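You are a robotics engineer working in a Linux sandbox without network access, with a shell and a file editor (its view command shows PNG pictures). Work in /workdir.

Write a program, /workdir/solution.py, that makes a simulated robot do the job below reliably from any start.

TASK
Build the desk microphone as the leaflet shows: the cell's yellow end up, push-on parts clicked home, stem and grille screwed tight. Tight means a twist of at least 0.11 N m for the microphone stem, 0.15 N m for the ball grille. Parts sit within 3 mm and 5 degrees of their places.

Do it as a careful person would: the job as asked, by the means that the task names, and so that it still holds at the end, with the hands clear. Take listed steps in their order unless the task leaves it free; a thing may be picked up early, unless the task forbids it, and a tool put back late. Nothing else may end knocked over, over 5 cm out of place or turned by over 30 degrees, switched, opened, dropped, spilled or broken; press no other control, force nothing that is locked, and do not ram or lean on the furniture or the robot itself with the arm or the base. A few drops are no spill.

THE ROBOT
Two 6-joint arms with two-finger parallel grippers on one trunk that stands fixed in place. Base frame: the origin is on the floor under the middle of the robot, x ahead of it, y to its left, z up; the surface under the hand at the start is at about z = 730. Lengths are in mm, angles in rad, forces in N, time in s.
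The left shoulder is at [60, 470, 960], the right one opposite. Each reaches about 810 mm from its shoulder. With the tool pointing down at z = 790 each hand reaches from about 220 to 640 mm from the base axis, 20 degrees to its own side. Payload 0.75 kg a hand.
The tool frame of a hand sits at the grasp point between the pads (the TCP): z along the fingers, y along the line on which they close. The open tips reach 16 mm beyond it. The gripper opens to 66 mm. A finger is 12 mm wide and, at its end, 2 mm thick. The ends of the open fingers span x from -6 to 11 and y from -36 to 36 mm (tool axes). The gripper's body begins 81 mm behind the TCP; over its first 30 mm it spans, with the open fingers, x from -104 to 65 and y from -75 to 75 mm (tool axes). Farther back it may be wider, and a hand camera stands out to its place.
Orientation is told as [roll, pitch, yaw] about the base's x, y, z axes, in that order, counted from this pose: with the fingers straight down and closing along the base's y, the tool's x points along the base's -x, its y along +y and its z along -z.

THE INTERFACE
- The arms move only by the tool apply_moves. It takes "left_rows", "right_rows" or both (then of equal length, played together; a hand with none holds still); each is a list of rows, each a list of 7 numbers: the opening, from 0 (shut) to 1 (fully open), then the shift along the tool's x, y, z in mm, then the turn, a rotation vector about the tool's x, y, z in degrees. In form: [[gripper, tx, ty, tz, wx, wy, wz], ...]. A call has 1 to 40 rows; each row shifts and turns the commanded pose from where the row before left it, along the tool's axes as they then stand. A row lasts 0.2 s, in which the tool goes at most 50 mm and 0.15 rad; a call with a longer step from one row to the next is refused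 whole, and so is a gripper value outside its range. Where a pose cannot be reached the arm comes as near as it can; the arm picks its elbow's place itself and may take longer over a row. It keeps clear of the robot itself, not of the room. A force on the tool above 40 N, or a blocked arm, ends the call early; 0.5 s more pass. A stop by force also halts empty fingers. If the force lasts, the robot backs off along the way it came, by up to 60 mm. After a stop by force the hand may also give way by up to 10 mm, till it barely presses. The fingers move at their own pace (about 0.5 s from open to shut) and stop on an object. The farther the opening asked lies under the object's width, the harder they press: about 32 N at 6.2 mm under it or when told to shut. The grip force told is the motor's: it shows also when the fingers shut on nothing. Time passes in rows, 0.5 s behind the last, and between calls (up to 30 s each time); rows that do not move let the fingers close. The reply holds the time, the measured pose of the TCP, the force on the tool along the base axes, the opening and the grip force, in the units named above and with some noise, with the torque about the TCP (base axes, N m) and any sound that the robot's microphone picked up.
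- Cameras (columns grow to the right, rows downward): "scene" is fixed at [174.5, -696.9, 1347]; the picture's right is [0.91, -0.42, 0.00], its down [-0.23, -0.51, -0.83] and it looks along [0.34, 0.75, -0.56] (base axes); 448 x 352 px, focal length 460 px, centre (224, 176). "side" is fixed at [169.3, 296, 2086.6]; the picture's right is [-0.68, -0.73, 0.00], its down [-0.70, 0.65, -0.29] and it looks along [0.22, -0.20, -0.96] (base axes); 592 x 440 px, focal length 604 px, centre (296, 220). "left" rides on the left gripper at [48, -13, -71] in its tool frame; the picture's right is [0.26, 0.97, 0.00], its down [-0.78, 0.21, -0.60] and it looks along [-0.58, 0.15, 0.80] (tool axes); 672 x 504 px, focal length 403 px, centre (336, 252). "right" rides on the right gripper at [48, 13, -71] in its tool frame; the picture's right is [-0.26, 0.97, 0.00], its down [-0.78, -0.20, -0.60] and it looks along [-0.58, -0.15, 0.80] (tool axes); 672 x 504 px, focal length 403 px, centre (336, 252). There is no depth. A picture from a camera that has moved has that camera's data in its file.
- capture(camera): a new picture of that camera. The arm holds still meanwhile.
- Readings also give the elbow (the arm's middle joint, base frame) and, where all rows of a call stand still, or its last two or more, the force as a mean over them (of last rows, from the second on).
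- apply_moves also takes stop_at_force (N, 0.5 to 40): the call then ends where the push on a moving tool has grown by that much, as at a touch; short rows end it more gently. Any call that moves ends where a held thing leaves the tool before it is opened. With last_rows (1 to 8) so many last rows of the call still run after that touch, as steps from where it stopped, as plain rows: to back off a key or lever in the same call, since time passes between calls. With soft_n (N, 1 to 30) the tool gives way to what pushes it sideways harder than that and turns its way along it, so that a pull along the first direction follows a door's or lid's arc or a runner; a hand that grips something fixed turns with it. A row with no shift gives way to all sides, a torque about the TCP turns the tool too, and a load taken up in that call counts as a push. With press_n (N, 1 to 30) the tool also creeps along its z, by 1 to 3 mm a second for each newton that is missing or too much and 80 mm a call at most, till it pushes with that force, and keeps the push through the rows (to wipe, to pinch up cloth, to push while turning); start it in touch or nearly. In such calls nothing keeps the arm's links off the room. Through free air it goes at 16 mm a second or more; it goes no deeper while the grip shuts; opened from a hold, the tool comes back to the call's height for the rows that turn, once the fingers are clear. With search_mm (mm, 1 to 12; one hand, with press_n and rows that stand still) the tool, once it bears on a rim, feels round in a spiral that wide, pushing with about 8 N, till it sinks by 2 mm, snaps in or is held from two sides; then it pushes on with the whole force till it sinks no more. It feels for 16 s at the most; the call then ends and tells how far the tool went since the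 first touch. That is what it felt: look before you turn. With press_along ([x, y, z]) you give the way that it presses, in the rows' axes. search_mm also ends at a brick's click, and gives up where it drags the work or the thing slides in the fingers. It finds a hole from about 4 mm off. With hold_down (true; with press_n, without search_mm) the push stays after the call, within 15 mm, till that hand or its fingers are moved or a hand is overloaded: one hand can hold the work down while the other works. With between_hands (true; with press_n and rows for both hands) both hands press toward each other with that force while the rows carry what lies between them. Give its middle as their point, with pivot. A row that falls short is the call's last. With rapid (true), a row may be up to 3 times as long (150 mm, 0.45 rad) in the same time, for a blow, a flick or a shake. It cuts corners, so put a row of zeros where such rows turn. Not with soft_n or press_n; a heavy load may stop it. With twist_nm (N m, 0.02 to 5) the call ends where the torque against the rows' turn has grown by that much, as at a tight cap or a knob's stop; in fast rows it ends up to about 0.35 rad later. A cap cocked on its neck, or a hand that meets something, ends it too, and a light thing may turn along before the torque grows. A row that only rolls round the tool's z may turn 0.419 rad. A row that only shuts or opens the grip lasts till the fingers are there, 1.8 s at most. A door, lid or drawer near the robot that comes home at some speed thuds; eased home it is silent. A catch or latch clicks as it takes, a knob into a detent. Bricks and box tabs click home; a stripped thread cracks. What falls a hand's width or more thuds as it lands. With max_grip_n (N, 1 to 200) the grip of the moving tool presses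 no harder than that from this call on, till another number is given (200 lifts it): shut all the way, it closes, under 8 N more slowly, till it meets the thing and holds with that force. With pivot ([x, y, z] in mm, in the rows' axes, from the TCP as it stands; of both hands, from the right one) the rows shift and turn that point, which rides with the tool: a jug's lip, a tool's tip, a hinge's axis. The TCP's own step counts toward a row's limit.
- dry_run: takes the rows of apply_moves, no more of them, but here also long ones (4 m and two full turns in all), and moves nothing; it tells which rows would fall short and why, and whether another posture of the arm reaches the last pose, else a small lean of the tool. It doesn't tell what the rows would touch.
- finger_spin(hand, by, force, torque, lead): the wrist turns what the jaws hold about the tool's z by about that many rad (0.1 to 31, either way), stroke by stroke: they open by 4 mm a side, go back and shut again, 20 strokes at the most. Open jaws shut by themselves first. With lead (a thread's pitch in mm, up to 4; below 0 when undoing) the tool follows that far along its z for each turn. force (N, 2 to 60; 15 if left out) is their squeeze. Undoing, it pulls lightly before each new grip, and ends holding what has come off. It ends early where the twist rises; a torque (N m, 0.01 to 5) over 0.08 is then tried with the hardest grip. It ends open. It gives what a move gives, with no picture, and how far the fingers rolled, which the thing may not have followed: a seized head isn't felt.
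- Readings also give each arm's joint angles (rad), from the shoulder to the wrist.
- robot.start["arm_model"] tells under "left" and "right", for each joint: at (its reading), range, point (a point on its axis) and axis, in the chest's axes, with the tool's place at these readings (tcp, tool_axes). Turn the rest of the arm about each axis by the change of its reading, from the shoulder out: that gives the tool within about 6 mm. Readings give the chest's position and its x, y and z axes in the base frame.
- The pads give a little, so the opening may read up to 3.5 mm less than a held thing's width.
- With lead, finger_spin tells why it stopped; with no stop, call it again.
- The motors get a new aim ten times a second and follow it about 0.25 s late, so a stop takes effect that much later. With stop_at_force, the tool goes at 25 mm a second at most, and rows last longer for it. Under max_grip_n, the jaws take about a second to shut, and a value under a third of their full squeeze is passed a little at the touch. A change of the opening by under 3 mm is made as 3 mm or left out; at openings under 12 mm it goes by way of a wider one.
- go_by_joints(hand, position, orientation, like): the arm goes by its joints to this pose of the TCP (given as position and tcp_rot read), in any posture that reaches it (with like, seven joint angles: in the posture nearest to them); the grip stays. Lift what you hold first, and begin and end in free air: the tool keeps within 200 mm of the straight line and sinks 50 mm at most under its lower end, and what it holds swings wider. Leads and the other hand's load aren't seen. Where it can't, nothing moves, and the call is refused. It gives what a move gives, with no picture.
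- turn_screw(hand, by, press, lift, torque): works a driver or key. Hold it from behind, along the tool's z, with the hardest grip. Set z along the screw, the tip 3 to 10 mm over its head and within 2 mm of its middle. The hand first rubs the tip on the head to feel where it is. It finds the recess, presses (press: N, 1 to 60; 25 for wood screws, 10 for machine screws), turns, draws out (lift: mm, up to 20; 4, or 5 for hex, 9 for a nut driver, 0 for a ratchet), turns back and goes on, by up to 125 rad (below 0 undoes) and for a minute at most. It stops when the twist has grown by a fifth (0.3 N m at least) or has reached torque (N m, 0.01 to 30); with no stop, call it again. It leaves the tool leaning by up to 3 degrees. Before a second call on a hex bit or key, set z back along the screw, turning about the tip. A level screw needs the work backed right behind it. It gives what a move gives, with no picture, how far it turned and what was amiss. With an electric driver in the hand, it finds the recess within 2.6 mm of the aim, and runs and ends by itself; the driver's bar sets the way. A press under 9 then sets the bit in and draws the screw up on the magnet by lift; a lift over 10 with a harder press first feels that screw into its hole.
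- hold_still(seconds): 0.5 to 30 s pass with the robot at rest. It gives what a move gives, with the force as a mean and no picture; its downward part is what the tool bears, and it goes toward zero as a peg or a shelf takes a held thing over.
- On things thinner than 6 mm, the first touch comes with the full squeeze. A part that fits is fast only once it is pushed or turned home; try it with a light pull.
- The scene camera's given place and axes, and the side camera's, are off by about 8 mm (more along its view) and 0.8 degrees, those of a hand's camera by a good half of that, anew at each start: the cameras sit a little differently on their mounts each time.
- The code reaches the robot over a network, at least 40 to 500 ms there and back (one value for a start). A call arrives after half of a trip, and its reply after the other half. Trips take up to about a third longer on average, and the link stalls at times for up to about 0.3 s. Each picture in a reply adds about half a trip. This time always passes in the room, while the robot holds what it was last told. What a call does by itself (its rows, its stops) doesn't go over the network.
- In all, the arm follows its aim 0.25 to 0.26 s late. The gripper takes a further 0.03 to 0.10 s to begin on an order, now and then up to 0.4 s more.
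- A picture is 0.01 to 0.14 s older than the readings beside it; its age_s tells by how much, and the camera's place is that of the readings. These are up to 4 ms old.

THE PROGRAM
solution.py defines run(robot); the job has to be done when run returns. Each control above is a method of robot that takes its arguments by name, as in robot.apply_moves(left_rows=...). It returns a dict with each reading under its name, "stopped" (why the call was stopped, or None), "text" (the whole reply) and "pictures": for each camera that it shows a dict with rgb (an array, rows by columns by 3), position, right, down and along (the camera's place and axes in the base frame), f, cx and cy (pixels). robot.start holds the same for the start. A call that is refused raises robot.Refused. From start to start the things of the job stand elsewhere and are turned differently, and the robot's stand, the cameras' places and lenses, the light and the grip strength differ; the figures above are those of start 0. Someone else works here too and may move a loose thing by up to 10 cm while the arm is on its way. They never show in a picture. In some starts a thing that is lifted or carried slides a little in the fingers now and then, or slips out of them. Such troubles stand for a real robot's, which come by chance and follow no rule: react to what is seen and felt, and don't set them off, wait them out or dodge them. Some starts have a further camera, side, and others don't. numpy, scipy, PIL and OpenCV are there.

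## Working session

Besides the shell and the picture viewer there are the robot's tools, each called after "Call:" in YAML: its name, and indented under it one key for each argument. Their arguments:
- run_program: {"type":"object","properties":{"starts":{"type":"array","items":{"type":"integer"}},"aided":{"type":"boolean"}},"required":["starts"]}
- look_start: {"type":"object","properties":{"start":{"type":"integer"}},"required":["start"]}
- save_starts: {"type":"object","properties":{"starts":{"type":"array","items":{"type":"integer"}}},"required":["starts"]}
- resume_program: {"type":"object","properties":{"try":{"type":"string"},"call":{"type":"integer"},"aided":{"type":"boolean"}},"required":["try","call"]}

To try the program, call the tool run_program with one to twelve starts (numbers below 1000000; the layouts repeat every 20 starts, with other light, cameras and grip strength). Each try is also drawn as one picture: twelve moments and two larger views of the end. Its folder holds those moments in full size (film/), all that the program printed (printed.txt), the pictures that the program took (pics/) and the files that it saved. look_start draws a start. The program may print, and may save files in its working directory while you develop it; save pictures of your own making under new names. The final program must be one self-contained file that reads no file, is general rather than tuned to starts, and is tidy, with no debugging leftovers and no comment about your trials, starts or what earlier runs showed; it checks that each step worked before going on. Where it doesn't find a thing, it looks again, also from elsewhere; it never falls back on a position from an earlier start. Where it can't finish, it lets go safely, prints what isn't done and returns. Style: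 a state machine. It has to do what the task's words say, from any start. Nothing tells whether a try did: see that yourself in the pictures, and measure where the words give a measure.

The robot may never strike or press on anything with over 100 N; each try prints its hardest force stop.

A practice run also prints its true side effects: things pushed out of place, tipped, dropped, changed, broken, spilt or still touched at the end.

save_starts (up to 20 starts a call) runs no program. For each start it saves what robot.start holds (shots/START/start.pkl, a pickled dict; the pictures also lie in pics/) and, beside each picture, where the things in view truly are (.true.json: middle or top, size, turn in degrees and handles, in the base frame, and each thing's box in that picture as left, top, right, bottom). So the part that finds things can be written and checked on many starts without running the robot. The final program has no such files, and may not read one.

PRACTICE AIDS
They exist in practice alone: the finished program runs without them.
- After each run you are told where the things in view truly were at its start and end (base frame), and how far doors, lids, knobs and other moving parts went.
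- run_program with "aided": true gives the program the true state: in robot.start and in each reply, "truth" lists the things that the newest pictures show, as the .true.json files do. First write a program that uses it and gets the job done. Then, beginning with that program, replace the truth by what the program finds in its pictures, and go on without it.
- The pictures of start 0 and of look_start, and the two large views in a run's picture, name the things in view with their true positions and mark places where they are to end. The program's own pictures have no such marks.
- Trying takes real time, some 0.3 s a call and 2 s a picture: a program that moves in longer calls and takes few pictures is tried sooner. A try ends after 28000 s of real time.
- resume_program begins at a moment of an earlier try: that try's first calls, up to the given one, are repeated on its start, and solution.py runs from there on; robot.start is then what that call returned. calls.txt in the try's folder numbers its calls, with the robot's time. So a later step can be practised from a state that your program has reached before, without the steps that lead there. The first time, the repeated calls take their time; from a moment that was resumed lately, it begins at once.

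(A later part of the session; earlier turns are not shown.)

```bash
cd /workdir; sed -n '300,$p' runs/028_start11/dbg.txt | cut -c1-170 | grep -v "roll 1.50" | head -150
```

```text
 724   align x7 base [283.9  32.5 751.2] ax [0. 0. 1.] moved [ 0.3 -0.2 -0.2] e0.43 c0.73 n592 m0.30 true [282.  35. 758.] tilt 0 yaw -85.0 
 724   align x3 barrel [305.7  33.9 866.6] ax [0.003 0.001 1.   ] moved [-0.1 -0.1 -0.1] e0.43 c0.70 n542 m0.29 true [304.  37. 868.] tilt 0 yaw 53.0 
 732   lower r to [305.9  33.9 919.1] miss [-0.5 -0.3 -0.2] n7 trim [ 4.2 -9.8 12.   0.6 -7.2  1.5] F[2.7 5.6 0. ] w22.8 
 738   push r 6N miss [-0.9 -0.4  5.6] n6  F[0.6 3.5 6.6] w22.8 
 740 == carry capsule t=928
 740   dest seat [305.9  33.9 919.4] cost 0.5 slant 9 
 740 == offer capsule t=928
 744   align(hand) x1 capsule [ 3.6 -0.1 10.9] ax [-0.148  0.012 -0.989] moved [ 0.  -0.  -0.1] e0.63 c0.64 n420 m0.38 true [ 2.1  3.2 12.2] 
 744   align(hand) x1 capsule [ 3.7 -0.1 10.8] ax [-0.145  0.01  -0.989] moved [ 0.  -0.  -0.2] e0.63 c0.64 n416 m0.38 true [ 2.1  3.2 12.2] 
 744   align x7 base [284.1  32.4 751.3] ax [0. 0. 1.] moved [ 0.2 -0.1  0.1] e0.43 c0.69 n638 m0.29 true [282.  35. 758.] tilt 0 yaw -85.0 
 744   align x3 barrel [305.9  34.  866.8] ax [ 0.003 -0.001  1.   ] moved [-0.2  0.   0. ] e0.44 c0.66 n553 m0.27 true [304.  37. 868.] tilt 0 yaw 53.0 
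 751   lower r to [306.1  33.9 919.3] miss [-0.6 -0.3 -0.3] n6 trim [  6.    7.8 -10.6   1.2  10.8   4.1] F[0.8 3.6 1.1] w22.8 
 758   push r 6N miss [-1.  -1.1  5.4] n7  F[-1.9 -5.3  8.5] w22.8 
 760 == carry capsule t=950
 760   dest seat [306.1  33.9 919.5] cost 0.5 slant 9 
 760 == offer capsule t=950
 764   align(hand) x1 capsule [ 3.6 -0.1 10.8] ax [-0.131  0.012 -0.991] moved [-0.   0.  -0.1] e0.65 c0.63 n414 m0.38 true [ 2.1  2.4 11.3] 
 764   align(hand) x1 capsule [ 3.7 -0.1 10.7] ax [-0.13   0.011 -0.992] moved [ 0.   0.  -0.2] e0.65 c0.62 n418 m0.38 true [ 2.1  2.4 11.3] 
 764   align x7 base [284.1  32.6 750.7] ax [0. 0. 1.] moved [-0.   0.2 -0.6] e0.43 c0.69 n632 m0.29 true [282.  35. 758.] tilt 0 yaw -85.0 
 764   align x3 barrel [306.   34.  866.1] ax [ 0.003 -0.002  1.   ] moved [-0.   0.1 -0.2] e0.44 c0.67 n547 m0.28 true [304.  37. 868.] tilt 0 yaw 53.0 
 774   lower r to [306.1  33.9 918.6] miss [-0.3  0.  -1.7] n9 trim [ 2.5  2.4 -4.8  5.1  7.5  1.1] F[ 0.  -0.4  0.3] w22.8 
 781   push r 6N miss [ 0.1 -0.1  6.2] n7  F[1.3 0.  9.8] w22.8 
 783 == carry capsule t=974
 783   dest seat [306.1  33.9 918.6] cost 0.6 slant 8 
 783 == offer capsule t=974
 787   align(hand) x1 capsule [ 3.6 -0.1 10.7] ax [-0.122  0.014 -0.992] moved [ 0.   0.  -0.1] e0.65 c0.61 n422 m0.37 true [ 2.1  2.7 11.3] 
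 787   align(hand) x1 capsule [ 3.7 -0.  10.6] ax [-0.122  0.013 -0.992] moved [ 0.1  0.  -0.2] e0.65 c0.60 n422 m0.37 true [ 2.1  2.7 11.3] 
 787   align x7 base [284.4  32.3 751.1] ax [0. 0. 1.] moved [ 0.3 -0.3  0.3] e0.41 c0.75 n710 m0.30 true [282.  35. 758.] tilt 0 yaw -85.0 
 787   align x3 barrel [306.2  34.  866.5] ax [ 0.003 -0.003  1.   ] moved [-0.1  0.1 -0. ] e0.43 c0.68 n584 m0.27 true [304.  37. 868.] tilt 0 yaw 53.0 
 793   lower r to [306.4  33.8 919. ] miss [ 0.2  0.1 -1.1] n5 trim [  2.6   8.2 -12.    5.8   5.5   0.2] F[2.7 3.8 1.5] w22.8 
 801   push r 6N miss [0.2 0.5 6. ] n8  F[-0.1  1.4  8.6] w22.8 
 803 == carry capsule t=995
 803   dest seat [306.4  33.8 919. ] cost 0.7 slant 7 
 803 == offer capsule t=995
 807   align(hand) x1 capsule [ 3.7 -0.1 10.6] ax [-0.127  0.014 -0.992] moved [ 0.   0.  -0.1] e0.66 c0.60 n420 m0.37 true [ 2.6  3.  12. ] 
 807   align(hand) x1 capsule [ 3.7 -0.  10.6] ax [-0.127  0.014 -0.992] moved [ 0.   0.  -0.1] e0.65 c0.60 n416 m0.36 true [ 2.6  3.  12. ] 
 807   align x7 base [284.   32.2 751.7] ax [0. 0. 1.] moved [-0.4 -0.1  0.7] e0.42 c0.72 n688 m0.29 true [282.  35. 758.] tilt 0 yaw -85.0 
 807   align x3 barrel [306.   33.7 867.2] ax [-0.001 -0.005  1.   ] moved [ 0.1  0.2 -0.1] e0.44 c0.66 n574 m0.28 true [304.  36. 868.] tilt 1 yaw 53.0 
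 816   lower r to [306.   33.4 919.7] miss [-0.4  0.3 -1.7] n8 trim [ 2.8  2.8 -7.9  3.2  3.6 -1.4] F[3.1 6.2 2.1] w22.8 
 824   push r 6N miss [-0.5 -0.7  0.1] n8  F[-0.2 -0.8  3. ] w22.8 
 832   push r 14N miss [-0.5 -0.5  4.2] n8  F[-1.6 -2.7 11.2] w22.8 
 835 == check capsule t=1028
 840   align x8 base [283.2  31.8 752. ] ax [0. 0. 1.] moved [-0.8 -0.4  0.3] e0.52 c0.85 n600 m0.42 true [282.  35. 758.] tilt 0 yaw -85.0 
 840   align x4 barrel [305.   33.  867.5] ax [0.002 0.001 1.   ] moved [-0.2 -0.1 -0. ] e0.52 c0.84 n564 m0.42 true [304.  37. 868.] tilt 0 yaw 53.0 
 840   align x1 capsule [305.2  33.1 919.4] ax [0.002 0.001 1.   ] moved [ 0.1  0.1 -0. ] e0.57 c0.87 n290 m0.45 true [303.  36. 919.] tilt 0 yaw -66.0 
 840 == press capsule t=1033
 849   lower r to [305.2  33.  937.9] miss [-0.2 -0.2 -1.5] n7 trim [ 3.4  2.9  3.3 -1.1 -4.6  2.7] F[1.6 2.4 2.2] w0.0 
 864   push r 32N miss [-0.6 -0.8  5.2] n14 snap F[-0.1 -0.7 25.7] w0.0 
 867 == check capsule t=1062
 872   align x8 base [283.6  33.2 750.4] ax [0. 0. 1.] moved [ 0.3  1.3 -1.6] e0.55 c0.83 n600 m0.43 true [282.  35. 758.] tilt 0 yaw -85.0 
 872   align x4 barrel [305.5  33.5 865.9] ax [ 0.    -0.003  1.   ] moved [-0.   0.1  0.1] e0.56 c0.83 n560 m0.44 true [304.  37. 868.] tilt 1 yaw 53.0 
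 872   align x1 capsule [305.6  33.5 917.8] ax [ 0.    -0.003  1.   ] moved [ 0.1  0.1 -0.1] e0.58 c0.85 n290 m0.44 true [303.  36. 918.] tilt 1 yaw -65.0 
 872 == choose capsule t=1067
 872 == fetch grille t=1067
 872   plan grille right cost 0.4 lean 20 open 65 q [0.79 0.57 1.78 0.02 1.15 0.01] 
 877   search grille [ 309.1 -219.8  765.8] ax [0. 0. 1.] e0.24 c0.97 n152 m0.19 true [ 306. -217.  768.] tilt 0 yaw -7.0 
 889   lower r to [ 309.1 -219.8  769.6] miss [-0.3  0.2  0.3] n10 trim [ 6.3  5.8 -7.6 -8.6  3.2  4.9] F[-2.2 -2.1  0.7] w65.7 
 890   shut r grille at [ 309.9 -219.9  769.7] F[-1.4 -2.7  1. ] w44.8 grip 33.2 
 891   align(hand) x1 grille [-3.8 -0.  12.7] ax [ 0.337  0.001 -0.942] moved [-3.4 -0.   0. ] e0.34 c0.97 n83 m0.24 true [-3.8  2.9  9.4] 
 891   align(hand) x1 grille [1.5 0.2 9.1] ax [ 0.303 -0.004 -0.953] moved [ 1.9  0.2 -3.6] e0.17 c0.86 n87 m0.11 true [-3.8  2.9  9.4] 
 892 == carry grille t=1091
 892   dest seat [305.6  33.3 930.4] cost 0.3 slant 20 
 892 == offer grille t=1091
 896   align(hand) x1 grille [-3.6  0.5 12.2] ax [ 0.326  0.003 -0.945] moved [ 0.1  0.6 -0.4] e0.36 c0.96 n157 m0.29 true [-4.  -2.7 10.2] 
 896   align(hand) x1 grille [-2.8  0.6  8.2] ax [ 0.409  0.014 -0.912] moved [ 1.   0.6 -4.5] e0.47 c0.96 n210 m0.40 true [-4.  -2.7 10.2] 
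 896   align x8 base [283.6  32.  751.4] ax [0. 0. 1.] moved [ 0.1 -1.2  1. ] e0.50 c0.82 n594 m0.39 true [282.  35. 758.] tilt 0 yaw -85.0 
 896   align x4 barrel [305.3  33.2 866.8] ax [0.004 0.002 1.   ] moved [-0.3 -0.1 -0.1] e0.50 c0.76 n517 m0.36 true [304.  37. 868.] tilt 1 yaw 53.0 
 904   lower r to [305.6  33.3 934.8] miss [ 0.6 -0.  -0.3] n7 trim [ 0.7  0.7  1.7  2.4 -4.3  2.6] F[ 1.1  2.6 -0.1] w44.5 
 921   push r 6N miss [0.3 0.9 2.8] n17  F[ 1.3  2.9 11.9] w44.5 
 923 == carry grille t=1128
 923   dest seat [305.6  33.3 927.2] cost 0.2 slant 24 
 923 == offer grille t=1128
 928   align(hand) x1 grille [-2.8  0.5  8.7] ax [ 0.411  0.008 -0.912] moved [-0.  -0.1  0.5] e0.58 c0.95 n194 m0.48 true [-1.8 -1.1 11.7] 
 928   align(hand) x1 grille [-2.9  0.5  8.7] ax [ 0.417  0.025 -0.908] moved [-0.1 -0.1  0.6] e0.58 c0.94 n182 m0.47 true [-1.8 -1.1 11.7] 
 928   align x8 base [282.5  30.4 751.6] ax [0. 0. 1.] moved [-1.1 -1.6  0.2] e0.37 c0.78 n631 m0.28 true [283.  32. 758.] tilt 0 yaw -87.0 
 928   align x4 barrel [304.3  32.8 867. ] ax [0.    0.005 1.   ] moved [-0.  -0.3 -0.1] e0.43 c0.77 n508 m0.32 true [304.  34. 869.] tilt 2 yaw 51.0 
 946   lower r to [304.3  33.1 935. ] miss [-0.  -0.6  0.4] n17 trim [-1.1  6.9 -8.7  7.4  4.2 -0.1] F[ 0.1 -1.3  0.6] w44.5 
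 952   push r 6N miss [ 1.1 -1.1 34.1] n6  F[ 2.5  3.9 13.5] w44.5 
 954 == carry grille t=1167
 954   dest seat [304.3  33.1 927.8] cost 0.2 slant 24 
 954 == offer grille t=1167
 959   align(hand) x1 grille [-2.5  0.4  7.7] ax [ 0.413 -0.001 -0.911] moved [ 0.4 -0.  -1. ] e0.48 c0.98 n190 m0.40 true [-5.2 -3.3  9.2] 
 959   align(hand) x1 grille [-2.4  0.5  7.5] ax [ 0.451 -0.006 -0.893] moved [ 0.4 -0.  -1.2] e0.50 c0.97 n194 m0.42 true [-5.2 -3.3  9.2] 
 959   align x8 base [283.2  25.4 749.7] ax [0. 0. 1.] moved [ 0.7 -5.  -1.8] e0.41 c0.77 n492 m0.30 true [283.  32. 758.] tilt 0 yaw -87.0 
 959   align x4 barrel [305.2  25.4 865.2] ax [-0.    -0.006  1.   ] moved [-0.   0.3 -0.1] e0.43 c0.76 n449 m0.31 true [304.  31. 868.] tilt 4 yaw 51.0 
 967   lower r to [305.2  25.  933.2] miss [ 0.4  0.5 -0.9] n7 trim [-1.4  4.1 -7.1  3.2 -5.3 -0.8] F[0.8 2.3 2.2] w44.5 
 974   push r 6N miss [ 0.1 -1.1 26.8] n7  F[ 1.  -0.8 11.6] w44.5 
 976 == carry grille t=1199
 976   dest seat [305.2  25.1 925. ] cost 0.2 slant 24 
 976 == offer grille t=1199
 981   align(hand) x1 grille [-2.5  0.4  7.9] ax [ 0.424 -0.005 -0.906] moved [-0.  -0.   0.1] e0.55 c0.95 n202 m0.45 true [-1.5 -1.9 10.3] 
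 981   align(hand) x1 grille [-2.5  0.5  7.8] ax [ 0.426 -0.002 -0.905] moved [-0.   0.   0.1] e0.55 c0.94 n202 m0.45 true [-1.5 -1.9 10.3] 
 981   align x8 base [281.7  25.6 750.7] ax [0. 0. 1.] moved [-1.5  0.2  0.9] e0.35 c0.77 n674 m0.25 true [283.  32. 758.] tilt 0 yaw -87.0 
 981   align x4 barrel [303.7  23.7 866.3] ax [-0.    -0.006  1.   ] moved [0.  0.4 0.1] e0.38 c0.77 n516 m0.28 true [304.  30. 868.] tilt 5 yaw 51.0 
 991   lower r to [303.6  23.3 934.3] miss [0.3 0.1 0.3] n9 trim [-3.9  7.3 -4.1  7.7  0.7  1.6] F[ 1.4  1.9 -0.1] w44.5 
1004   push r 6N miss [ 1.9 -0.8  9.6] n13  F[ 0.4  2.5 12.2] w44.5 
1006 == carry grille t=1238
1006   dest seat [303.6  23.3 926.3] cost 0.2 slant 25 
1006 == offer grille t=1238
1011   align(hand) x1 grille [-2.4  0.4  7.8] ax [ 0.423  0.006 -0.906] moved [ 0.1 -0.1 -0.1] e0.44 c0.98 n196 m0.37 true [-4.7 -3.1  9.1] 
1011   align(hand) x1 grille [-2.3  0.3  7.3] ax [ 0.497  0.009 -0.868] moved [ 0.2 -0.1 -0.6] e0.37 c0.99 n246 m0.33 true [-4.7 -3.1  9.1] 
1011   align x8 base [283.   26.  747.6] ax [0. 0. 1.] moved [ 1.3  0.5 -3. ] e0.34 c0.76 n516 m0.24 true [283.  32. 758.] tilt 0 yaw -87.0 
1011   align x4 barrel [304.9  23.6 864.4] ax [-0.001 -0.011  1.   ] moved [ 0.1 -0.   1.3] e0.35 c0.74 n485 m0.25 true [304.  30. 868.] tilt 5 yaw 51.0 
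1016   lower r to [304.8  22.9 932.4] miss [ 0.1 -0.7 -0.1] n4 trim [ 3.   8.8 -2.4 -1.2 -8.1  3.2] F[0.9 5.  2.2] w44.5 
1038   push r 6N miss [-2.2  2.2 11.7] n22  F[1.8 4.4 8.7] w44.5 
1040 == carry grille t=1280
1040   dest seat [304.9  23.  924.3] cost 0.2 slant 25 
1040 == offer grille t=1280
1045   align(hand) x1 grille [-2.4  0.3  7.8] ax [ 0.411  0.002 -0.912] moved [ 0. -0.  0.] e0.57 c0.92 n194 m0.46 true [-1.4 -1.8 10.8] 
1045   align(hand) x1 grille [-2.5  0.4  7.7] ax [ 0.478  0.016 -0.878] moved [-0.1 -0.  -0. ] e0.48 c0.96 n264 m0.42 true [-1.4 -1.8 10.8] 
1045   align x8 base [281.3  26.7 749.5] ax [0. 0. 1.] moved [-1.7  0.7  1.9] e0.34 c0.80 n731 m0.26 true [283.  32. 758.] tilt 0 yaw -87.0 
1045   align x4 barrel [303.3  25.2 866.4] ax [-0.006 -0.012  1.   ] moved [0.1 0.1 1.4] e0.40 c0.75 n581 m0.29 true [303.  30. 868.] tilt 4 yaw 51.0 
1054   lower r to [302.9  24.4 934.4] miss [-0.1  0.   0.1] n8 trim [  0.6  13.1 -16.3   2.8   5.9   5.4] F[-0.1  1.   0.2] w44.5 
1066   push r 6N miss [2.7 0.6 8.9] n12  F[ 2.7  3.2 13.4] w44.5 
1068 == carry grille t=1316
1068   dest seat [303.   24.5 926.3] cost 0.2 slant 24 
1068 == offer grille t=1316
1072   align(hand) x1 grille [-2.4  0.3  7.9] ax [ 0.401  0.003 -0.916] moved [0. 0. 0.] e0.56 c0.92 n194 m0.45 true [-1.  -0.7 10.7] 
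1072   align(hand) x1 grille [-2.5  0.4  7.7] ax [ 0.476  0.008 -0.88 ] moved [-0.1  0.  -0.1] e0.51 c0.94 n248 m0.42 true [-1.  -0.7 10.7] 
1072   align x8 base [282.8  26.5 751.1] ax [0. 0. 1.] moved [ 1.5 -0.3  1.6] e0.37 c0.81 n680 m0.29 true [283.  32. 758.] tilt 0 yaw -87.0 
1072   align x4 barrel [304.8  25.7 866.8] ax [ 0.001 -0.012  1.   ] moved [0.  0.7 0.3] e0.43 c0.78 n529 m0.32 true [304.  31. 868.] tilt 3 yaw 51.0 
1081   lower r to [304.9  24.9 934.8] miss [ 0.2 -0.6 -1.8] n8 trim [-0.9  3.3 -6.8  1.6 -0.3  1.1] F[3.  2.4 0.5] w44.5 
1101   push r 6N miss [ 1.8 -0.4  3.2] n20  F[ 3.   6.1 12.3] w44.5 
1103 == carry grille t=1352
1103   dest seat [304.8  25.  926.7] cost 0.2 slant 24 
1103 == offer grille t=1352
1107   align(hand) x1 grille [-2.6  0.2  8.4] ax [ 0.408  0.015 -0.913] moved [-0.2 -0.2  0.5] e0.60 c0.93 n198 m0.48 true [-1.1 -1.  11.7] 
1107   align(hand) x1 grille [-2.6  0.2  8.4] ax [ 0.427  0.012 -0.904] moved [-0.3 -0.2  0.5] e0.57 c0.95 n190 m0.47 true [-1.1 -1.  11.7] 
1107   align x8 base [285.1  23.9 751.6] ax [0. 0. 1.] moved [ 2.3 -2.5  0.5] e0.40 c0.80 n672 m0.31 true [285.  28. 758.] tilt 0 yaw -91.0 
1107   align x4 barrel [307.3  22.  867.1] ax [-0.005 -0.006  1.   ] moved [ 0.3  0.4 -0. ] e0.48 c0.76 n510 m0.35 true [306.  26. 868.] tilt 2 yaw 47.0 
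1115   lower r to [307.   21.6 935.1] miss [ 0.5 -0.4 -0.2] n7 trim [-1.8  4.8 -9.5 -3.7  1.2  4.1] F[1.5 2.2 1.7] w44.5 
1121   push r 6N miss [ 2.4 -2.  34.5] n6  F[ 0.3  2.4 11. ] w44.5 
1123 == carry grille t=1372
1123   dest seat [307.   21.6 927.6] cost 0.2 slant 24 
1123 == offer grille t=1372
1127   align(hand) x1 grille [-2.2  0.2  7.7] ax [ 0.402  0.013 -0.915] moved [ 0.4  0.1 -0.7] e0.58 c0.96 n186 m0.48 true [-1.  -1.9 10.1] 
1127   align(hand) x1 grille [-2.1  0.3  7.7] ax [ 0.393  0.014 -0.919] moved [ 0.4  0.1 -0.7] e0.56 c0.94 n188 m0.46 true [-1.  -1.9 10.1] 
1127   align x8 base [286.5  22.1 751.1] ax [0. 0. 1.] moved [ 1.4 -1.8 -0.5] e0.30 c0.81 n637 m0.23 true [285.  28. 758.] tilt 0 yaw -91.0 
1127   align x4 barrel [308.6  19.1 866.3] ax [ 0.005 -0.015  1.   ] moved [ 0.3 -0.2 -0.3] e0.42 c0.78 n464 m0.31 true [307.  25. 868.] tilt 4 yaw 47.0 
1140   lower r to [308.9  18.1 934.3] miss [ 0.   0.3 -0.5] n12 trim [ -1.5   4.7  -1.3  -0.  -12.6   2.1] F[-0.1  0.7 -0.2] w44.5 
1155   push r 6N miss [-0.9  1.4  3.7] n15  F[-0.7  1.2 13. ] w44.5 
1157 == carry grille t=1406
1157   dest seat [308.9  18.2 926. ] cost 0.2 slant 24 
1157 == offer grille t=1406
1161   align(hand) x1 grille [-2.4  0.2  8.3] ax [ 0.411  0.018 -0.911] moved [-0.2 -0.   0.5] e0.58 c0.91 n206 m0.46 true [-1.3 -1.6 11. ] 
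1161   align(hand) x1 grille [-2.5  0.2  8.3] ax [ 0.442  0.016 -0.897] moved [-0.3 -0.   0.6] e0.52 c0.94 n210 m0.43 true [-1.3 -1.6 11. ] 
1161   align x8 base [287.5  21.4 752.1] ax [0. 0. 1.] moved [ 1.  -0.7  1. ] e0.39 c0.81 n686 m0.30 true [286.  25. 758.] tilt 0 yaw -94.0 
1161   align x4 barrel [309.8  17.7 867.7] ax [-0.008 -0.001  1.   ] moved [ 0.6 -0.   0.1] e0.47 c0.77 n513 m0.34 true [308.  22. 869.] tilt 2 yaw 45.0 
1167   lower r to [309.3  17.6 935.7] miss [0.2 0.5 4.7] n5 trim [ 3.4  2.3 -8.1 14.4 -5.1  4.6] F[-1.1 -2.4  0.1] w44.5 
1167   !! TROUBLE the right hand met something on its way down @ come_down < offer
```

```bash
cd /workdir; awk '$1>=1167' runs/028_start11/dbg.txt | cut -c1-170 | grep -v "roll 1.50" | grep -v "align(hand)" | head -120; cat dev/trace.py | head -150
```

```text
1167   lower r to [309.3  17.6 935.7] miss [0.2 0.5 4.7] n5 trim [ 3.4  2.3 -8.1 14.4 -5.1  4.6] F[-1.1 -2.4  0.1] w44.5 
1167   !! TROUBLE the right hand met something on its way down @ come_down < offer
1167 == recover grille t=1418
1171 == carry grille t=1422
1171   dest stand [ 268.  -144.   769.7] cost 3.6 slant 24 
1171 == set_down grille t=1422
1178   lower r to [ 268.  -144.   776.7] miss [-0.5 -0.  -1. ] n5 trim [  3.8  11.6 -10.2   6.6  -9.    1.7] F[-3.  -4.4  1. ] w44.5 
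1182   push r 4N miss [ 0.4  0.9 11.4] n4  F[-2.1 -2.   9.7] w44.5 
1185 == choose grille t=1442
1185 == fetch grille t=1442
1185   plan grille right cost 0.2 lean 15 open 65 q [ 0.87  0.45  1.97  0.42  0.75 -1.78] 
1190   search grille [ 264.1 -147.   767.6] ax [-0. -0.  1.] e0.30 c0.83 n224 m0.22 true [ 262. -144.  768.] tilt 0 yaw -22.0 
1203   lower r to [ 264.1 -147.   771.4] miss [-0.2 -0.4 -0.5] n11 trim [ 0.  10.4 -5.9  2.2 -5.8 -2.9] F[-0.9  0.3  0.6] w66.1 
1204   !! TROUBLE the right hand has not got hold of the grille @ shut_on < take < fetch
1204 == recover grille t=1467
1209 == survey grille t=1472
1233 == identify grille t=1514
1233   search base [288.   23.3 752. ] ax [0. 0. 1.] e0.58 c0.98 n225 m0.50 true [286.  25. 758.] tilt 0 yaw -94.0 (2.7s)
1233   align x8 base [288.1  23.3 752.2] ax [0. 0. 1.] moved [0.1 0.  0.2] e0.52 c0.96 n255 m0.45 true [286.  25. 758.] tilt 0 yaw -94.0 
1233   search grille [ 264.9 -146.4  768.1] ax [-0. -0.  1.] e0.35 c0.89 n30 m0.15 true [ 262. -144.  768.] tilt 0 yaw -22.0 (3.1s)
1233 == choose grille t=1514
1233 == fetch grille t=1514
1233   plan grille right cost 0.2 lean 15 open 65 q [ 0.87  0.48  1.93  0.39  0.82 -2.01] 
1238   search grille [ 264.4 -146.9  767.7] ax [-0. -0.  1.] e0.29 c0.87 n227 m0.22 true [ 262. -144.  768.] tilt 0 yaw -22.0 
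1250   lower r to [ 264.4 -146.9  771.5] miss [0.4 0.4 0.2] n10 trim [-4.2 11.  -5.1 10.5 -0.2  0.2] F[-0.1  0.2 -0.1] w66.1 
1251   shut r grille at [ 264.6 -146.4  771.7] F[ 0.3  0.6 -0.1] w47.1 grip 32.8 
1253 == carry grille t=1548
1253   dest seat [308.5  15.  929.4] cost 0.0 slant 15 
1253 == offer grille t=1548
1257   align x8 base [288.   23.6 751.3] ax [0. 0. 1.] moved [-0.1  0.4 -0.9] e0.41 c0.76 n529 m0.29 true [286.  25. 758.] tilt 0 yaw -94.0 
1257   align x4 barrel [309.8  17.6 867. ] ax [-0.011 -0.002  1.   ] moved [0.7 0.2 0.2] e0.45 c0.76 n492 m0.32 true [308.  22. 869.] tilt 2 yaw 45.0 
1269   lower r to [309.1  17.4 935. ] miss [-0.4 -0.1 -2.6] n11 trim [ 5.6  9.3 -4.2 -0.3 -4.2  5.1] F[4.6 5.6 0.6] w47.1 
1290   push r 6N miss [-0.6  1.4  0.4] n21  F[ 0.5  2.5 10.5] w45.6 
1293 == screw grille t=1591
1298   align x9 base [289.  25. 751.] ax [0. 0. 1.] moved [ 0.9  1.3 -0.3] e0.32 c0.85 n686 m0.26 true [286.  25. 758.] tilt 0 yaw -94.0 
1298   align x5 barrel [310.3  20.4 866.8] ax [ 0.002 -0.005  1.   ] moved [-0.1  0.3  0.2] e0.31 c0.85 n606 m0.25 true [308.  23. 868.] tilt 0 yaw 52.0 
1307   shut r barrel at [311.1  21.  856.9] F[-3.5 -5.3  2.4] w30.4 grip 19.0 
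1313   align x1 grille [310.1  20.7 927. ] ax [-0.011 -0.002  1.   ] moved [0.9 3.2 5.7] e0.32 c0.99 n189 m0.27 true [308.  23. 926.] tilt 0 yaw -105.0 
1323   lower l to [310.1  20.7 930.9] miss [-0.1  0.5 -1.3] n8 trim [ -4.3  -9.3  18.5   0.5 -12.8 -14.6] F[ 2.3 -5.3  0.2] w66.1 
1324   shut l grille at [310.   21.2 929.5] F[ 0.3 -1.2  0.5] w47.9 grip 33.1 
1327   roll 1.30 Tz 0.09 lag 22 at [309.8  21.7 929.2] F[-2.1  4.  -0.8] w47.9  
1330   roll -5.60 Tz -0.04 lag -5 at [312.   19.  945.1] F[ 5.1 -7.8  0.1] w63.8  
1333   lower l to [310.4  20.7 928.9] miss [0.2 0.2 0. ] n3 trim [ -4.3  -9.3  18.5   3.3 -14.1 -14.6] F[ 1.5 -2.7  1.2] w63.8 
1334   shut l grille at [310.3  20.5 928.8] F[ 1.4 -5.3  2.6] w47.5 grip 33.3 
1338   roll 1.10 Tz 0.06 lag 22 at [311.5  20.4 927.8] F[-0.3 -0.9 -0.7] w46.0  
1341   roll -5.60 Tz -0.07 lag -2 at [311.5  19.  942.9] F[ 1.6 -2.7 -0.3] w61.9  
1344   lower l to [310.4  20.7 927.5] miss [0.2 0.1 0.4] n3 trim [ -4.3  -9.3  18.5   4.1  -8.6 -14.6] F[ 2.2 -2.3  0.7] w61.9 
1345   shut l grille at [309.9  20.5 927.5] F[ 1.4 -1.3  2.3] w45.2 grip 32.9 
1349   roll 1.10 Tz 0.10 lag 23 at [309.9  21.5 925.8] F[ 0.5 -1.1 -1.2] w44.5  
1352   roll -5.60 Tz -0.07 lag 2 at [311.1  19.5 938.4] F[ 2.6 -4.3 -0.9] w60.4  
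1356   lower l to [310.4  20.7 926.2] miss [-0.3  0.5 -1.2] n4 trim [ -4.3  -9.3  18.5   3.7  -7.3 -14.6] F[ 2.4 -5.   1.8] w60.4 
1357   shut l grille at [309.7  21.  924.9] F[ 0.8 -3.3  0.7] w44.5 grip 32.4 
1360   roll 1.35 Tz 0.10 lag 27 at [310.2  21.8 924.3] F[ 2.3 -5.1  1. ] w44.5  
1361   roll 0.04 Tz 0.12 lag 29 at [310.2  21.8 924.2] F[ 0.9 -4.6  0.1] w44.5  
1362   roll 0.04 Tz 0.11 lag 23 at [310.1  21.8 924.2] F[-0.3  0.4 -1.2] w44.5  
1363   roll 0.04 Tz 0.04 lag 16 at [310.2  21.7 924.3] F[-1.2  1.2 -2.1] w44.5  
1364   roll 0.04 Tz 0.11 lag 29 at [310.2  21.7 924.2] F[ 1.4 -3.6 -0.6] w44.5  
1365   roll 0.04 Tz 0.10 lag 23 at [310.2  21.7 924.2] F[ 0.9 -4.4  0. ] w44.5  
1366   roll 0.04 Tz 0.10 lag 30 at [310.2  21.7 924.2] F[ 1.8 -3.3 -0.1] w44.5  
1367   roll 0.04 Tz 0.16 lag 30 at [310.2  21.7 924.2] F[ 2.  -4.9  1.5] w44.5  
1368   roll 0.04 Tz 0.15 lag 29 at [310.2  21.6 924.2] F[ 2.7 -4.6  1.9] w44.5  
1369   roll 0.04 Tz 0.24 lag 32 at [310.2  21.6 924.2] F[ 1.9 -4.9  0.6] w44.5  
1370   roll 0.04 Tz 0.23 lag 30 at [310.2  21.6 924.1] F[ 1.4 -3.1 -0.2] w44.5  
1371   roll 0.04 Tz 0.28 lag 32 at [310.2  21.6 924.2] F[ 0.6 -2.8 -0.2] w44.5  
1372   roll 0.04 Tz 0.30 lag 36 at [310.1  21.6 924.1] F[ 1.8 -3.5 -0.8] w44.5  
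1373   roll 0.01 Tz 0.28 lag 34 at [310.1  21.5 924.2] F[ 1.1 -2.3 -1.9] w44.5  
1374   roll 0.04 Tz 0.39 lag 36 at [310.2  21.5 924.1] F[ 1.7 -3.6 -0.6] w44.5  
1375   roll 0.01 Tz 0.38 lag 41 at [310.2  21.6 924.2] F[ 1.2 -3.5  0.5] w44.5  
1376   roll 0.01 Tz 0.42 lag 35 at [310.2  21.6 924.2] F[ 1.3 -3.9  0.2] w44.5  
1386   push l 12N miss [0.3 1.1 4.8] n7  F[ 0.1 -0.6 17.2] w44.5 
1389 == check grille t=1723
1395   align x9 base [287.3  23.2 752.1] ax [0. 0. 1.] moved [-1.6 -1.8  1. ] e0.38 c0.84 n406 m0.30 true [286.  25. 758.] tilt 0 yaw -94.0 
1395   align x5 barrel [308.7  21.1 868.1] ax [-0.008  0.004  1.   ] moved [-0.4  0.5  0.5] e0.39 c0.86 n346 m0.31 true [307.  23. 868.] tilt 1 yaw 52.0 
1395   align x1 grille [308.2  21.4 922.5] ax [-0.008  0.004  1.   ] moved [-0.1  0.1  0.1] e0.35 c0.95 n210 m0.29 true [306.  23. 922.] tilt 1 yaw -114.0 
1395 == choose grille t=1738
1395 == finish grille t=1738
1398 END base true [286.  25. 758.] tilt 0 yaw -94.0
1398 END cap true [260.  -2. 773.] tilt 0 yaw 60.0
1398 END knob true [264.  54. 774.] tilt 0 yaw -60.0
1398 END stem true [308.  23. 800.] tilt 0 yaw 1.0
1398 END barrel true [307.  23. 868.] tilt 1 yaw 52.0
1398 END cell true [307.  23. 893.] tilt 1 yaw 144.0
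1398 END ring true [307.  22. 889.] tilt 1 yaw -87.0
1398 END capsule true [306.  23. 918.] tilt 1 yaw -67.0
1398 END grille true [306.  23. 922.] tilt 1 yaw -114.0


import pickle, time, traceback, io, os
np.set_printoptions(suppress=True,linewidth=220,precision=1)
_G=globals()
class _P(pickle.Pickler):
    def persistent_id(s,o):
        if isinstance(o,type) and _G.get(o.__name__) is o: return ('g',o.__name__)
        if isinstance(o,Shape): return ('s',[k for k,v in SHAPES.items() if v is o][0])
        if type(o).__name__=='Log': return ('r',)
class _U(pickle.Unpickler):
    def persistent_load(s,i): return _G[i[1]] if i[0]=='g' else SHAPES[i[1]] if i[0]=='s' else s.robot
def loadsnap(blob,robot=None):
    u=_U(io.BytesIO(blob)); u.robot=robot; return u.load()
class DBG: f=None; r=None; job=None; snaps={}; depth=0
def dbg(*a):
    if DBG.f: print(f'{DBG.r.n():4d}','  '*DBG.depth+' '.join(str(x) for x in a),file=DBG.f,flush=True)
def _tr(n):
    t=TR.get(n); return '' if not t else f"true {np.array(t['centre'])} tilt {t.get('tilt')} yaw {t.get('yaw')}"
def _th(t): return 'None' if t is None else f"{t.name} {t.middle} ax {np.array2string(t.pose.R[:,2],precision=3)}"
def _wrap(owner,name,show,before=None):
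    f=owner[name] if isinstance(owner,dict) else getattr(owner,name)
    @functools.wraps(f)
    def g(*a,**k):
        t=time.process_time(); b=before(*a,**k) if before else None
        o=f(*a,**k); s=show(o,b,*a,**k); t=time.process_time()-t
        if s: dbg(s,f'({t:.1f}s)' if t>2 else '')
        return o
    if isinstance(owner,dict): owner[name]=g
    else: setattr(owner,name,g)
def _state(name):
    f=getattr(Job,name)
    @functools.wraps(f)
    def g(job):
        if not job.views:
            rd=job.link.readings; job.link.readings={k:v for k,v in rd.items() if k not in('pictures','truth')}
            b=io.BytesIO(); _P(b).dump(job); job.link.readings=rd; DBG.snaps.setdefault(DBG.r.n(),(name,b.getvalue()))
        DBG.depth=0; dbg('==',name,job.name or '',f"t={job.link.readings['clock']:.0f}"); DBG.depth=1
        if STOP and STOP(name,job): return None
        try: return f(job)
        except Trouble as e:
            dbg('!! TROUBLE',e,'@',' < '.join(f'{x.name}' for x in traceback.extract_tb(e.__traceback__)[::-1] if x.name!='g')); raise
    setattr(Job,name,g)
STOP=None; RESUME=None
def _F(a): return f"F{a.reading('ft_force')} w{a.width}"
def _mm(m): return f'e{m.edges:.2f} c{m.colour:.2f} n{m.count} m{merit(m):.2f}'
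def install():
    for n in 'calibrate survey identify choose drag fetch carry set_down offer press screw check recover finish'.split():
        if hasattr(Job,n): _state(n)
    _wrap(Arm,'lower',lambda o,b,a,p,*r,**k:f'lower {a.side[0]} to {p} miss {a.pose.p-p} n{DBG.r.n()-b} trim {a.trim*1e3} {_F(a)}',lambda *a,**k:DBG.r.n())
    _wrap(Arm,'push',lambda o,b,a,p,m,*r,**k:f'push {a.side[0]} {m}N miss {a.pose.p-p} n{DBG.r.n()-b} {a.link.heard} {_F(a)}',lambda *a,**k:DBG.r.n())
    _wrap(Arm,'roll',lambda o,b,a,an,*r,**k:f"roll {an:.2f} Tz {a.reading('wrist_torque')[2]:.2f} lag {a.chain.sign*(a.aim-a.q)[5]*1e3:.0f} at {a.pose.p} {_F(a)} {a.link.heard}")
    _wrap(Hands,'shut_on',lambda o,b,h,a,n,*r,**k:f"shut {a.side[0]} {n} at {a.pose.p} {_F(a)} grip {a.reading('grasp_force')}")
    _wrap(_G,'search',lambda o,b,n,*r,**k:f'search {_th(o) if o else n+" NONE"} {_mm(DBG.ms.get(id(o))) if o else max([merit(m) for m in DBG.ms.values()],default=0)} {_tr(n)}',lambda *a,**k:(setattr(DBG,'quiet',1),setattr(DBG,'ms',{})))
    def al(o,b,things,views,fr,*r,**k):
        DBG.ms[id(things[0])]=o; DBG.keep.append(things[0]); DBG.keep=DBG.keep[-30:]
        if any(x.name=='search' for x in traceback.extract_stack(limit=8)): return
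        t=things[0]; hand=not views[0].tool.p.any(); d=''
        if hand and t.name in TR and DBG.job.arm: d=f"true {(np.array(TR[t.name]['centre'])-DBG.job.arm.chain.tool(views[-1].q).p)@DBG.job.arm.chain.tool(views[-1].q).R}"
        return f"align{'(hand)' if hand else ''} x{len(things)} {_th(t)} moved {t.middle-b} {_mm(o)} {d if hand else _tr(t.name)}"
    DBG.ms={}; DBG.keep=[]
    _wrap(_G,'align',al,lambda things,*a,**k:things[0].middle)
    _wrap(World,'choose_berth',lambda o,b,w:f'berth {w.berth} from {w.stud}')
    def pl(o,b,w,t,kinds=None):
        if w is DBG.job.world: return f'plan {t.name} '+(f'{o.arm.side} cost {o.cost:.1f} lean {np.degrees(np.arccos(min(1,-o.R[2,2]))):.0f} open {o.opening:.0f} q {np.array2string(o.arm.chain.joints(o.point-o.R@o.tip,o.R),precision=2)}' if o else 'NONE')
    _wrap(World,'plan',pl)
    _wrap(World,'destination',lambda o,b,w,a,h,t,k,*r:None if r else f'dest {o.kind} {o.point} cost {o.cost:.1f} slant {slant(h):.0f}')
    _wrap(Space,'route',lambda o,b,*a:f'route {len(o)} stops' if len(o)>3 else None)
    _wrap(Link,'call',lambda o,b,l,c,**k:(f"{c} STOPPED {o['stopped']}" if o.get('stopped') else f"heard {o['heard']}" if o.get('heard') and o['heard']!='snap' else f"SHORT {o['text'][:200]}" if 'short' in o.get('text','') else None))
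def run(robot):
    r=Log(robot); DBG.r=r; DBG.f=open('dbg.txt','w'); DBG.snaps={}; r.base=0; r.n=lambda: len(r.log)-1+r.base
    install()
    try:
        if RESUME:
            snaps=pickle.load(open(f'/workdir/runs/{RESUME[0]}/snaps.pkl','rb')); name,blob=snaps[RESUME[1]]; r.base=RESUME[1]
            DBG.snaps={k:v for k,v in snaps.items() if k<=RESUME[1]}
            job=DBG.job=loadsnap(blob,r); job.run(getattr(job,RESUME[2] if len(RESUME)>2 else name))
        else:
            job=DBG.job=Job(r); job.run(job.calibrate)
        if TR:
            for cam in ('left','scene'): r.capture(camera=cam)
            DBG.depth=0
            for n in ['base',*PARTS]: dbg('END',n,_tr(n))
    except Exception:
        dbg(traceback.format_exc()); raise
    finally:
        r.save(); pickle.dump(DBG.snaps,open('snaps.pkl','wb'))
```

```bash
cd /workdir; for s in 0 6; do echo START $s; grep -E "==|TROUBLE|push|END" runs/028_start$s/dbg.txt | grep -vE "== (carry|choose|fetch|offer)" | cut -c1-130 ; done
```

```text
START 0
   0 == calibrate  t=0
  60 == identify  t=97
  78 == set_down cap t=149
  93   push l 4N miss [-0.6  0.8  8.2] n6  F[-2.6  2.3 18. ] w20.8 
 117 == set_down barrel t=201
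 131   push l 4N miss [-0.6 -0.3  8.1] n6  F[-4.7  2.7 16. ] w29.0 
 134 == drag  t=223
 202   push l 6N miss [-0.3 -0.7 -0.1] n8 snap F[ 0.5 -0.8  8.1] w21.0 
 210   push l 14N miss [-0.5 -0.6  4.7] n8  F[-0.2 -0.1 16.2] w21.0 
 213 == check cap t=314
 218 == press cap t=320
 256   push l 32N miss [-0.6 -0.4  7.2] n18  F[-1.3  1.4 37.8] w0.0 
 259 == check cap t=360
 264 == press cap t=365
 295   !! TROUBLE the left arm was stopped: stopped in row 1 (left hand): the force on the tool passed its limit at 42 N (the read
 295 == recover cap t=395
 300 == survey cap t=401
 320 == identify cap t=431
 320 == check cap t=431
 325 == press cap t=463
 359   push r 32N miss [-0.2  0.1  8. ] n19  F[ 5.5  5.3 34. ] w0.0 
 362 == check cap t=501
 367 == press cap t=506
 399   push r 32N miss [-0.4  0.1  8. ] n18  F[ 6.9  5.8 34.3] w0.0 
 402 == check cap t=543
 407 == press cap t=548
 441   push r 32N miss [-0.7  0.2  7.9] n18  F[ 6.6  7.8 37.3] w0.0 
 444 == check cap t=586
 449 == press cap t=591
 475   push r 32N miss [-0.7  0.1  7.8] n17  F[ 3.9  5.5 33.8] w0.0 
 478 == check cap t=622
 483 == press cap t=628
 520   push r 32N miss [-0.7  0.1  8. ] n18  F[ 7.3  8.7 36.8] w0.0 
 523 == check cap t=668
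 528 == press cap t=673
 559   push r 32N miss [-0.5 -0.3  8. ] n18  F[ 9.6 11.2 33. ] w0.0 
 562 == check cap t=708
 567 == press cap t=714
 602   push r 32N miss [-1.4  0.4  7.9] n18  F[ 1.5  4.5 35.9] w0.0 
 605 == check cap t=752
 610 == press cap t=758
 636   push r 32N miss [-1.1 -0.2  8.1] n17  F[ 2.  -0.9 38.1] w0.0 
 639 == check cap t=788
 644 == press cap t=794
 673   push r 32N miss [-0.3 -0.2  7.9] n18  F[ 2.3 -0.9 38.1] w0.0 
 676 == check cap t=827
 681 == press cap t=832
 707   push r 32N miss [ 0.1 -0.2  8. ] n18  F[ 5.8  5.3 34.4] w0.0 
 710 == check cap t=863
 715 == press cap t=868
 748   !! TROUBLE the right arm was stopped: stopped in row 1 (right hand): the force on the tool passed its limit at 45 N (the re
 748 == recover cap t=900
 753 == survey cap t=906
 774 == identify cap t=942
 774 == check cap t=942
 779 == press cap t=976
 806   push r 32N miss [-0.7  0.   7.8] n18  F[ 4.9  4.  35.2] w0.0 
 809 == check cap t=1007
 814 == press cap t=1013
 849   push r 32N miss [ 0.  -0.2  8. ] n19  F[ 6.8  5.7 33.7] w0.0 
 852 == check cap t=1051
 857 == press cap t=1056
 888   push r 32N miss [-0.4  0.1  8.1] n17  F[ 7.9  9.8 36.8] w0.0 
 891 == check cap t=1092
 896 == press cap t=1097
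 928   push r 32N miss [-0.9  0.4  8.1] n18  F[ 5.6  6.3 33. ] w0.0 
 931 == check cap t=1134
 936 == press cap t=1139
 963   push r 32N miss [-0.7  0.2  7.9] n19  F[ 8.2  9.  31.7] w0.0 
 976 END base true [328.  56. 758.] tilt 0 yaw -71.0
 976 END cap true [314.  22. 773.] tilt 0 yaw 97.0
 976 END knob true [431. 281. 748.] tilt 0 yaw -44.0
 976 END stem true [365. 358. 750.] tilt 90 yaw -51.0
 976 END barrel true [390. 184. 783.] tilt 0 yaw -52.0
 976 END cell true [ 503. -330.  765.] tilt 0 yaw 100.0
 976 END ring true [ 366. -158.  745.] tilt 0 yaw 122.0
 976 END capsule true [392. -58. 753.] tilt 0 yaw 159.0
 976 END grille true [ 571. -219.  768.] tilt 0 yaw -109.0
START 6
   0 == calibrate  t=0
  60 == identify  t=99
  60 == drag  t=99
 121   push l 6N miss [-0.5 -0.5  0.3] n5  F[-1.1  0.6  3.7] w20.7 
 123   push l 14N miss [-0.3 -0.7  4. ] n2 snap F[-2.  -0.2 11.5] w20.7 
 126 == check cap t=213
 169   push l 6N miss [ 0.1 -0.5 -1.2] n10  F[-0.9 -0.8  2.9] w20.4 
 177   push l 14N miss [ 0.3 -0.4  3.1] n8 snap F[-0.1 -0.8 17.4] w20.4 
 180 == check knob t=276
 202 == set_down stem t=302
 215   push l 4N miss [ 0.7  0.1 10. ] n5  F[-7.5  1.9 11.8] w19.5 
 256   push l 6N miss [-0.4 -0.3  0.2] n3  F[-0.2 -0.9  5.5] w19.8 
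 256 == screw stem t=368
 308 == check stem t=446
 337 == set_down barrel t=486
 351   push l 4N miss [-0.1  0.1 10.8] n6  F[-2.6  0.4 15.1] w29.1 
 392   push l 6N miss [ 0.5 -1.8  0.1] n7  F[ 0.2 -1.4  8.6] w23.7 
 398   push l 32N miss [-0.9  0.6  3.4] n6 snap F[-1.1  1.4 11.8] w23.7 
 401 == check barrel t=566
 457   push r 6N miss [-0.1  0.5 -0.8] n13  F[-0.8 -1.   3.7] w12.6 
 460 == check cell t=634
 505   push r 6N miss [0.3 0.8 0.3] n10  F[1.7 2.5 4.2] w31.2 
 509   push r 6N miss [0.3 1.4 4.1] n4  F[ 4.7  6.8 12.1] w31.2 
 512 == check ring t=696
 560   push r 6N miss [0.  0.4 5.5] n10  F[ 3.2  3.4 10.3] w22.8 
 592   push r 6N miss [-0.9  0.2  0.5] n15  F[0.2 0.4 5.9] w22.8 
 600   push r 14N miss [-1.1 -0.5  4.6] n8  F[ 2.5  3.1 14.6] w22.8 
 603 == check capsule t=796
 608 == press capsule t=801
 625   push r 32N miss [-2.7 -1.1  7.6] n9 snap F[ 1.7 -0.4 18.5] w0.0 
 628 == check capsule t=824
 678   push r 6N miss [0.2 0.7 1.2] n12  F[ 3.3  4.6 12.2] w47.1 
 681 == screw grille t=889
 712   !! TROUBLE the left hand has not got hold of the grille @ shut_on < take < screw
 712 == recover grille t=930
 718 == survey grille t=938
 734 == identify grille t=966
 734   !! TROUBLE the base was not found @ identify
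 734 == recover grille t=966
 738 == survey grille t=972
 758 == identify grille t=1005
 758   !! TROUBLE the base was not found @ identify
 758 == recover grille t=1005
 762 == survey grille t=1012
 784 == identify grille t=1048
 784   !! TROUBLE the base was not found @ identify
 784 == recover grille t=1048
 788 == survey grille t=1055
 812 == identify grille t=1094
 812   !! TROUBLE the base was not found @ identify
 812 == recover grille t=1094
 816 == survey grille t=1102
 832 == identify grille t=1125
 832   !! TROUBLE the base was not found @ identify
 832 == recover grille t=1125
 836 == survey grille t=1132
 856 == identify grille t=1165
 856   !! TROUBLE the base was not found @ identify
 856 == recover grille t=1165
 860 == survey grille t=1171
 882 == identify grille t=1207
 882   !! TROUBLE the base was not found @ identify
 882 == recover grille t=1207
 886 == survey grille t=1214
 910 == identify grille t=1253
 910   !! TROUBLE the base was not found @ identify
 910 == recover grille t=1253
 914 == survey grille t=1261
 930 == identify grille t=1284
 930   !! TROUBLE the base was not found @ identify
 940 END base true [334.  74. 758.] tilt 0 yaw -85.0
 940 END cap true [313.  44. 773.] tilt 0 yaw -106.0
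 940 END knob true [308. 100. 774.] tilt 0 yaw 94.0
 940 END stem true [356.  76. 800.] tilt 0 yaw 6.0
 940 END barrel true [356.  76. 868.] tilt 1 yaw 65.0
 940 END cell true [356.  77. 893.] tilt 1 yaw 157.0
 940 END ring true [356.  76. 889.] tilt 1 yaw -97.0
 940 END capsule true [356.  77. 918.] tilt 1 yaw 27.0
 940 END grille true [356.  77. 926.] tilt 1 yaw -81.0
```

```bash
cd /workdir; grep -l "search_mm" dev/*.py dev/src_ctx1/* ; grep -n "search_mm\|press_n" dev/*.py | cut -c1-220 | head -20; cat dev/ld.py dev/ov.py dev/wrap.py dev/mk.sh; sed -n '1204,1205p' runs/028_start11/calls.txt | cut -c1-400; grep -n "^71[0-3]" runs/028_start6/calls.txt | cut -c1-300
```

```text
import sys,glob,pickle,os,time
for f in sorted(glob.glob('/workdir/src/*.py')): exec(compile(open(f).read(),f,'exec'))
np.set_printoptions(suppress=True,linewidth=220,precision=2)
def things(o):
    t=o['truth']; t=t['things'] if isinstance(t,dict) else t
    return {a['name'].split()[-1]:a for a in t}
def getlog(run): return pickle.load(open(f'/workdir/runs/{run}/log.pkl','rb'))
class Fake: pass
def armat(o,side):
    l=Fake(); l.readings=o; return Arm(l,side)
def tile(ims,cols,out='/workdir/v/a.png'):
    h=max(i.shape[0] for i in ims); w=max(i.shape[1] for i in ims)
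    ims=[cv2.copyMakeBorder(i,0,h-i.shape[0],0,w-i.shape[1],0) for i in ims]
    while len(ims)%cols: ims.append(ims[0]*0)
    cv2.imwrite(out,np.vstack([np.hstack(ims[r:r+cols]) for r in range(0,len(ims),cols)]))
def getviews(log,chains=None):
    out=[]; TR={}
    for i,e in enumerate(log):
        if 'left_position' in e['out']: last=e['out']
        if e['out'].get('truth'): TR={**TR,**things(e['out'])}
        if e['name']=='capture':
            for c,p in e['out']['pictures'].items():
                p=dict(p); p['rgb']=cv2.imdecode(p['png'],1)[:,:,::-1]
                A=armat(last,c); A.link.call=lambda *a,**k:{'pictures':{c:p}}
                if chains: A.chain=chains[c]
                v=A.look(); v.i=i; v.truth=TR; v.seen=things(e['out']) if e['out'].get('truth') else {}; out.append(v)
    return out
def static_truth(s):
    import json
    T={}
    for f in glob.glob(f'/workdir/shots/{s%20}/pics/*.true.json'):
        for t in json.load(open(f))['things']: T[t['name'].split()[-1]]=t
    return T
from old import *
def tpose(t,name):
    c=np.array(t['centre'],float); h=dict(capsule=26.6,cell=50).get(name,SHAPES[name].height)
    if name=='base': return Pose(at_height(c,740),rot_z(np.radians(t['yaw']+90)))
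    if t['tilt']>60: R=rot_z(np.radians(t['yaw']))@rot_y(np.pi/2)
    else: R=np.eye(3)
    return Pose(c-R[:,2]*h/2,R)
def overlay(v,things,others=(),size=220,out=440,rot=True,centre=None):
    c=v.project(things[0].middle if centre is None else centre); k=out/size
    M=np.array([[k,0,out/2-k*c[0]],[0,k,out/2-k*c[1]]])
    im=cv2.warpAffine(v.rgb[:,:,::-1],M,(out,out),flags=cv2.INTER_CUBIC); im=(255*(im/255.)**0.7).astype(np.uint8)
    for p in v.project(edges_in_sight(things,v,others)[0]):
        q=M@np.r_[p,1]; cv2.circle(im,tuple((q*16).round().astype(int).tolist()),14,(0,0,255),-1,cv2.LINE_AA,4)
    return np.ascontiguousarray(im[::-1,::-1]) if rot else im
def label(im,t): cv2.putText(im,t,(3,14),0,0.5,(0,255,255)); return im


import pickle, time
np.set_printoptions(suppress=True,linewidth=220,precision=2)
TR={}
def things(o):
    t=o['truth']; t=t['things'] if isinstance(t,dict) else t
    return {a['name'].split()[-1]:a for a in t}
class Log:
    def __init__(s,robot):
        s.r=robot; s.log=[]; s.start=robot.start; s.Refused=robot.Refused; s.add('start',{},robot.start)
    def add(s,n,k,o):
        d={a:b for a,b in o.items() if a!='pictures'}
        d['pictures']={c:{**{a:b for a,b in p.items() if a!='rgb'},'png':cv2.imencode('.png',p['rgb'][:,:,::-1])[1]} for c,p in o.get('pictures',{}).items() if c in ('left','right')}
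        s.log.append(dict(name=n,args=k,out=d))
        if o.get('truth'): TR.update(things(o))
    def __getattr__(s,n):
        f=getattr(s.r,n)
        def g(**k):
            o=f(**k); s.add(n,k,o)
            return o
        return g
    def save(s): pickle.dump(s.log,open('log.pkl','wb'))
#!/bin/bash
# usage: mk.sh [extra python line ...]
cd /workdir; cat src/*.py dev/wrap.py dev/trace.py > solution.py
for l in "$@"; do echo "$l" >> solution.py; done
python -m pyflakes solution.py 2>/dev/null | head; python -c "import ast;ast.parse(open('solution.py').read())"
1204 1466.6 s apply_moves
1205 1467.5 s apply_moves
710:710 927.5 s apply_moves
711:711 928.4 s apply_moves
712:712 930.0 s apply_moves
713:713 931.5 s apply_moves
```

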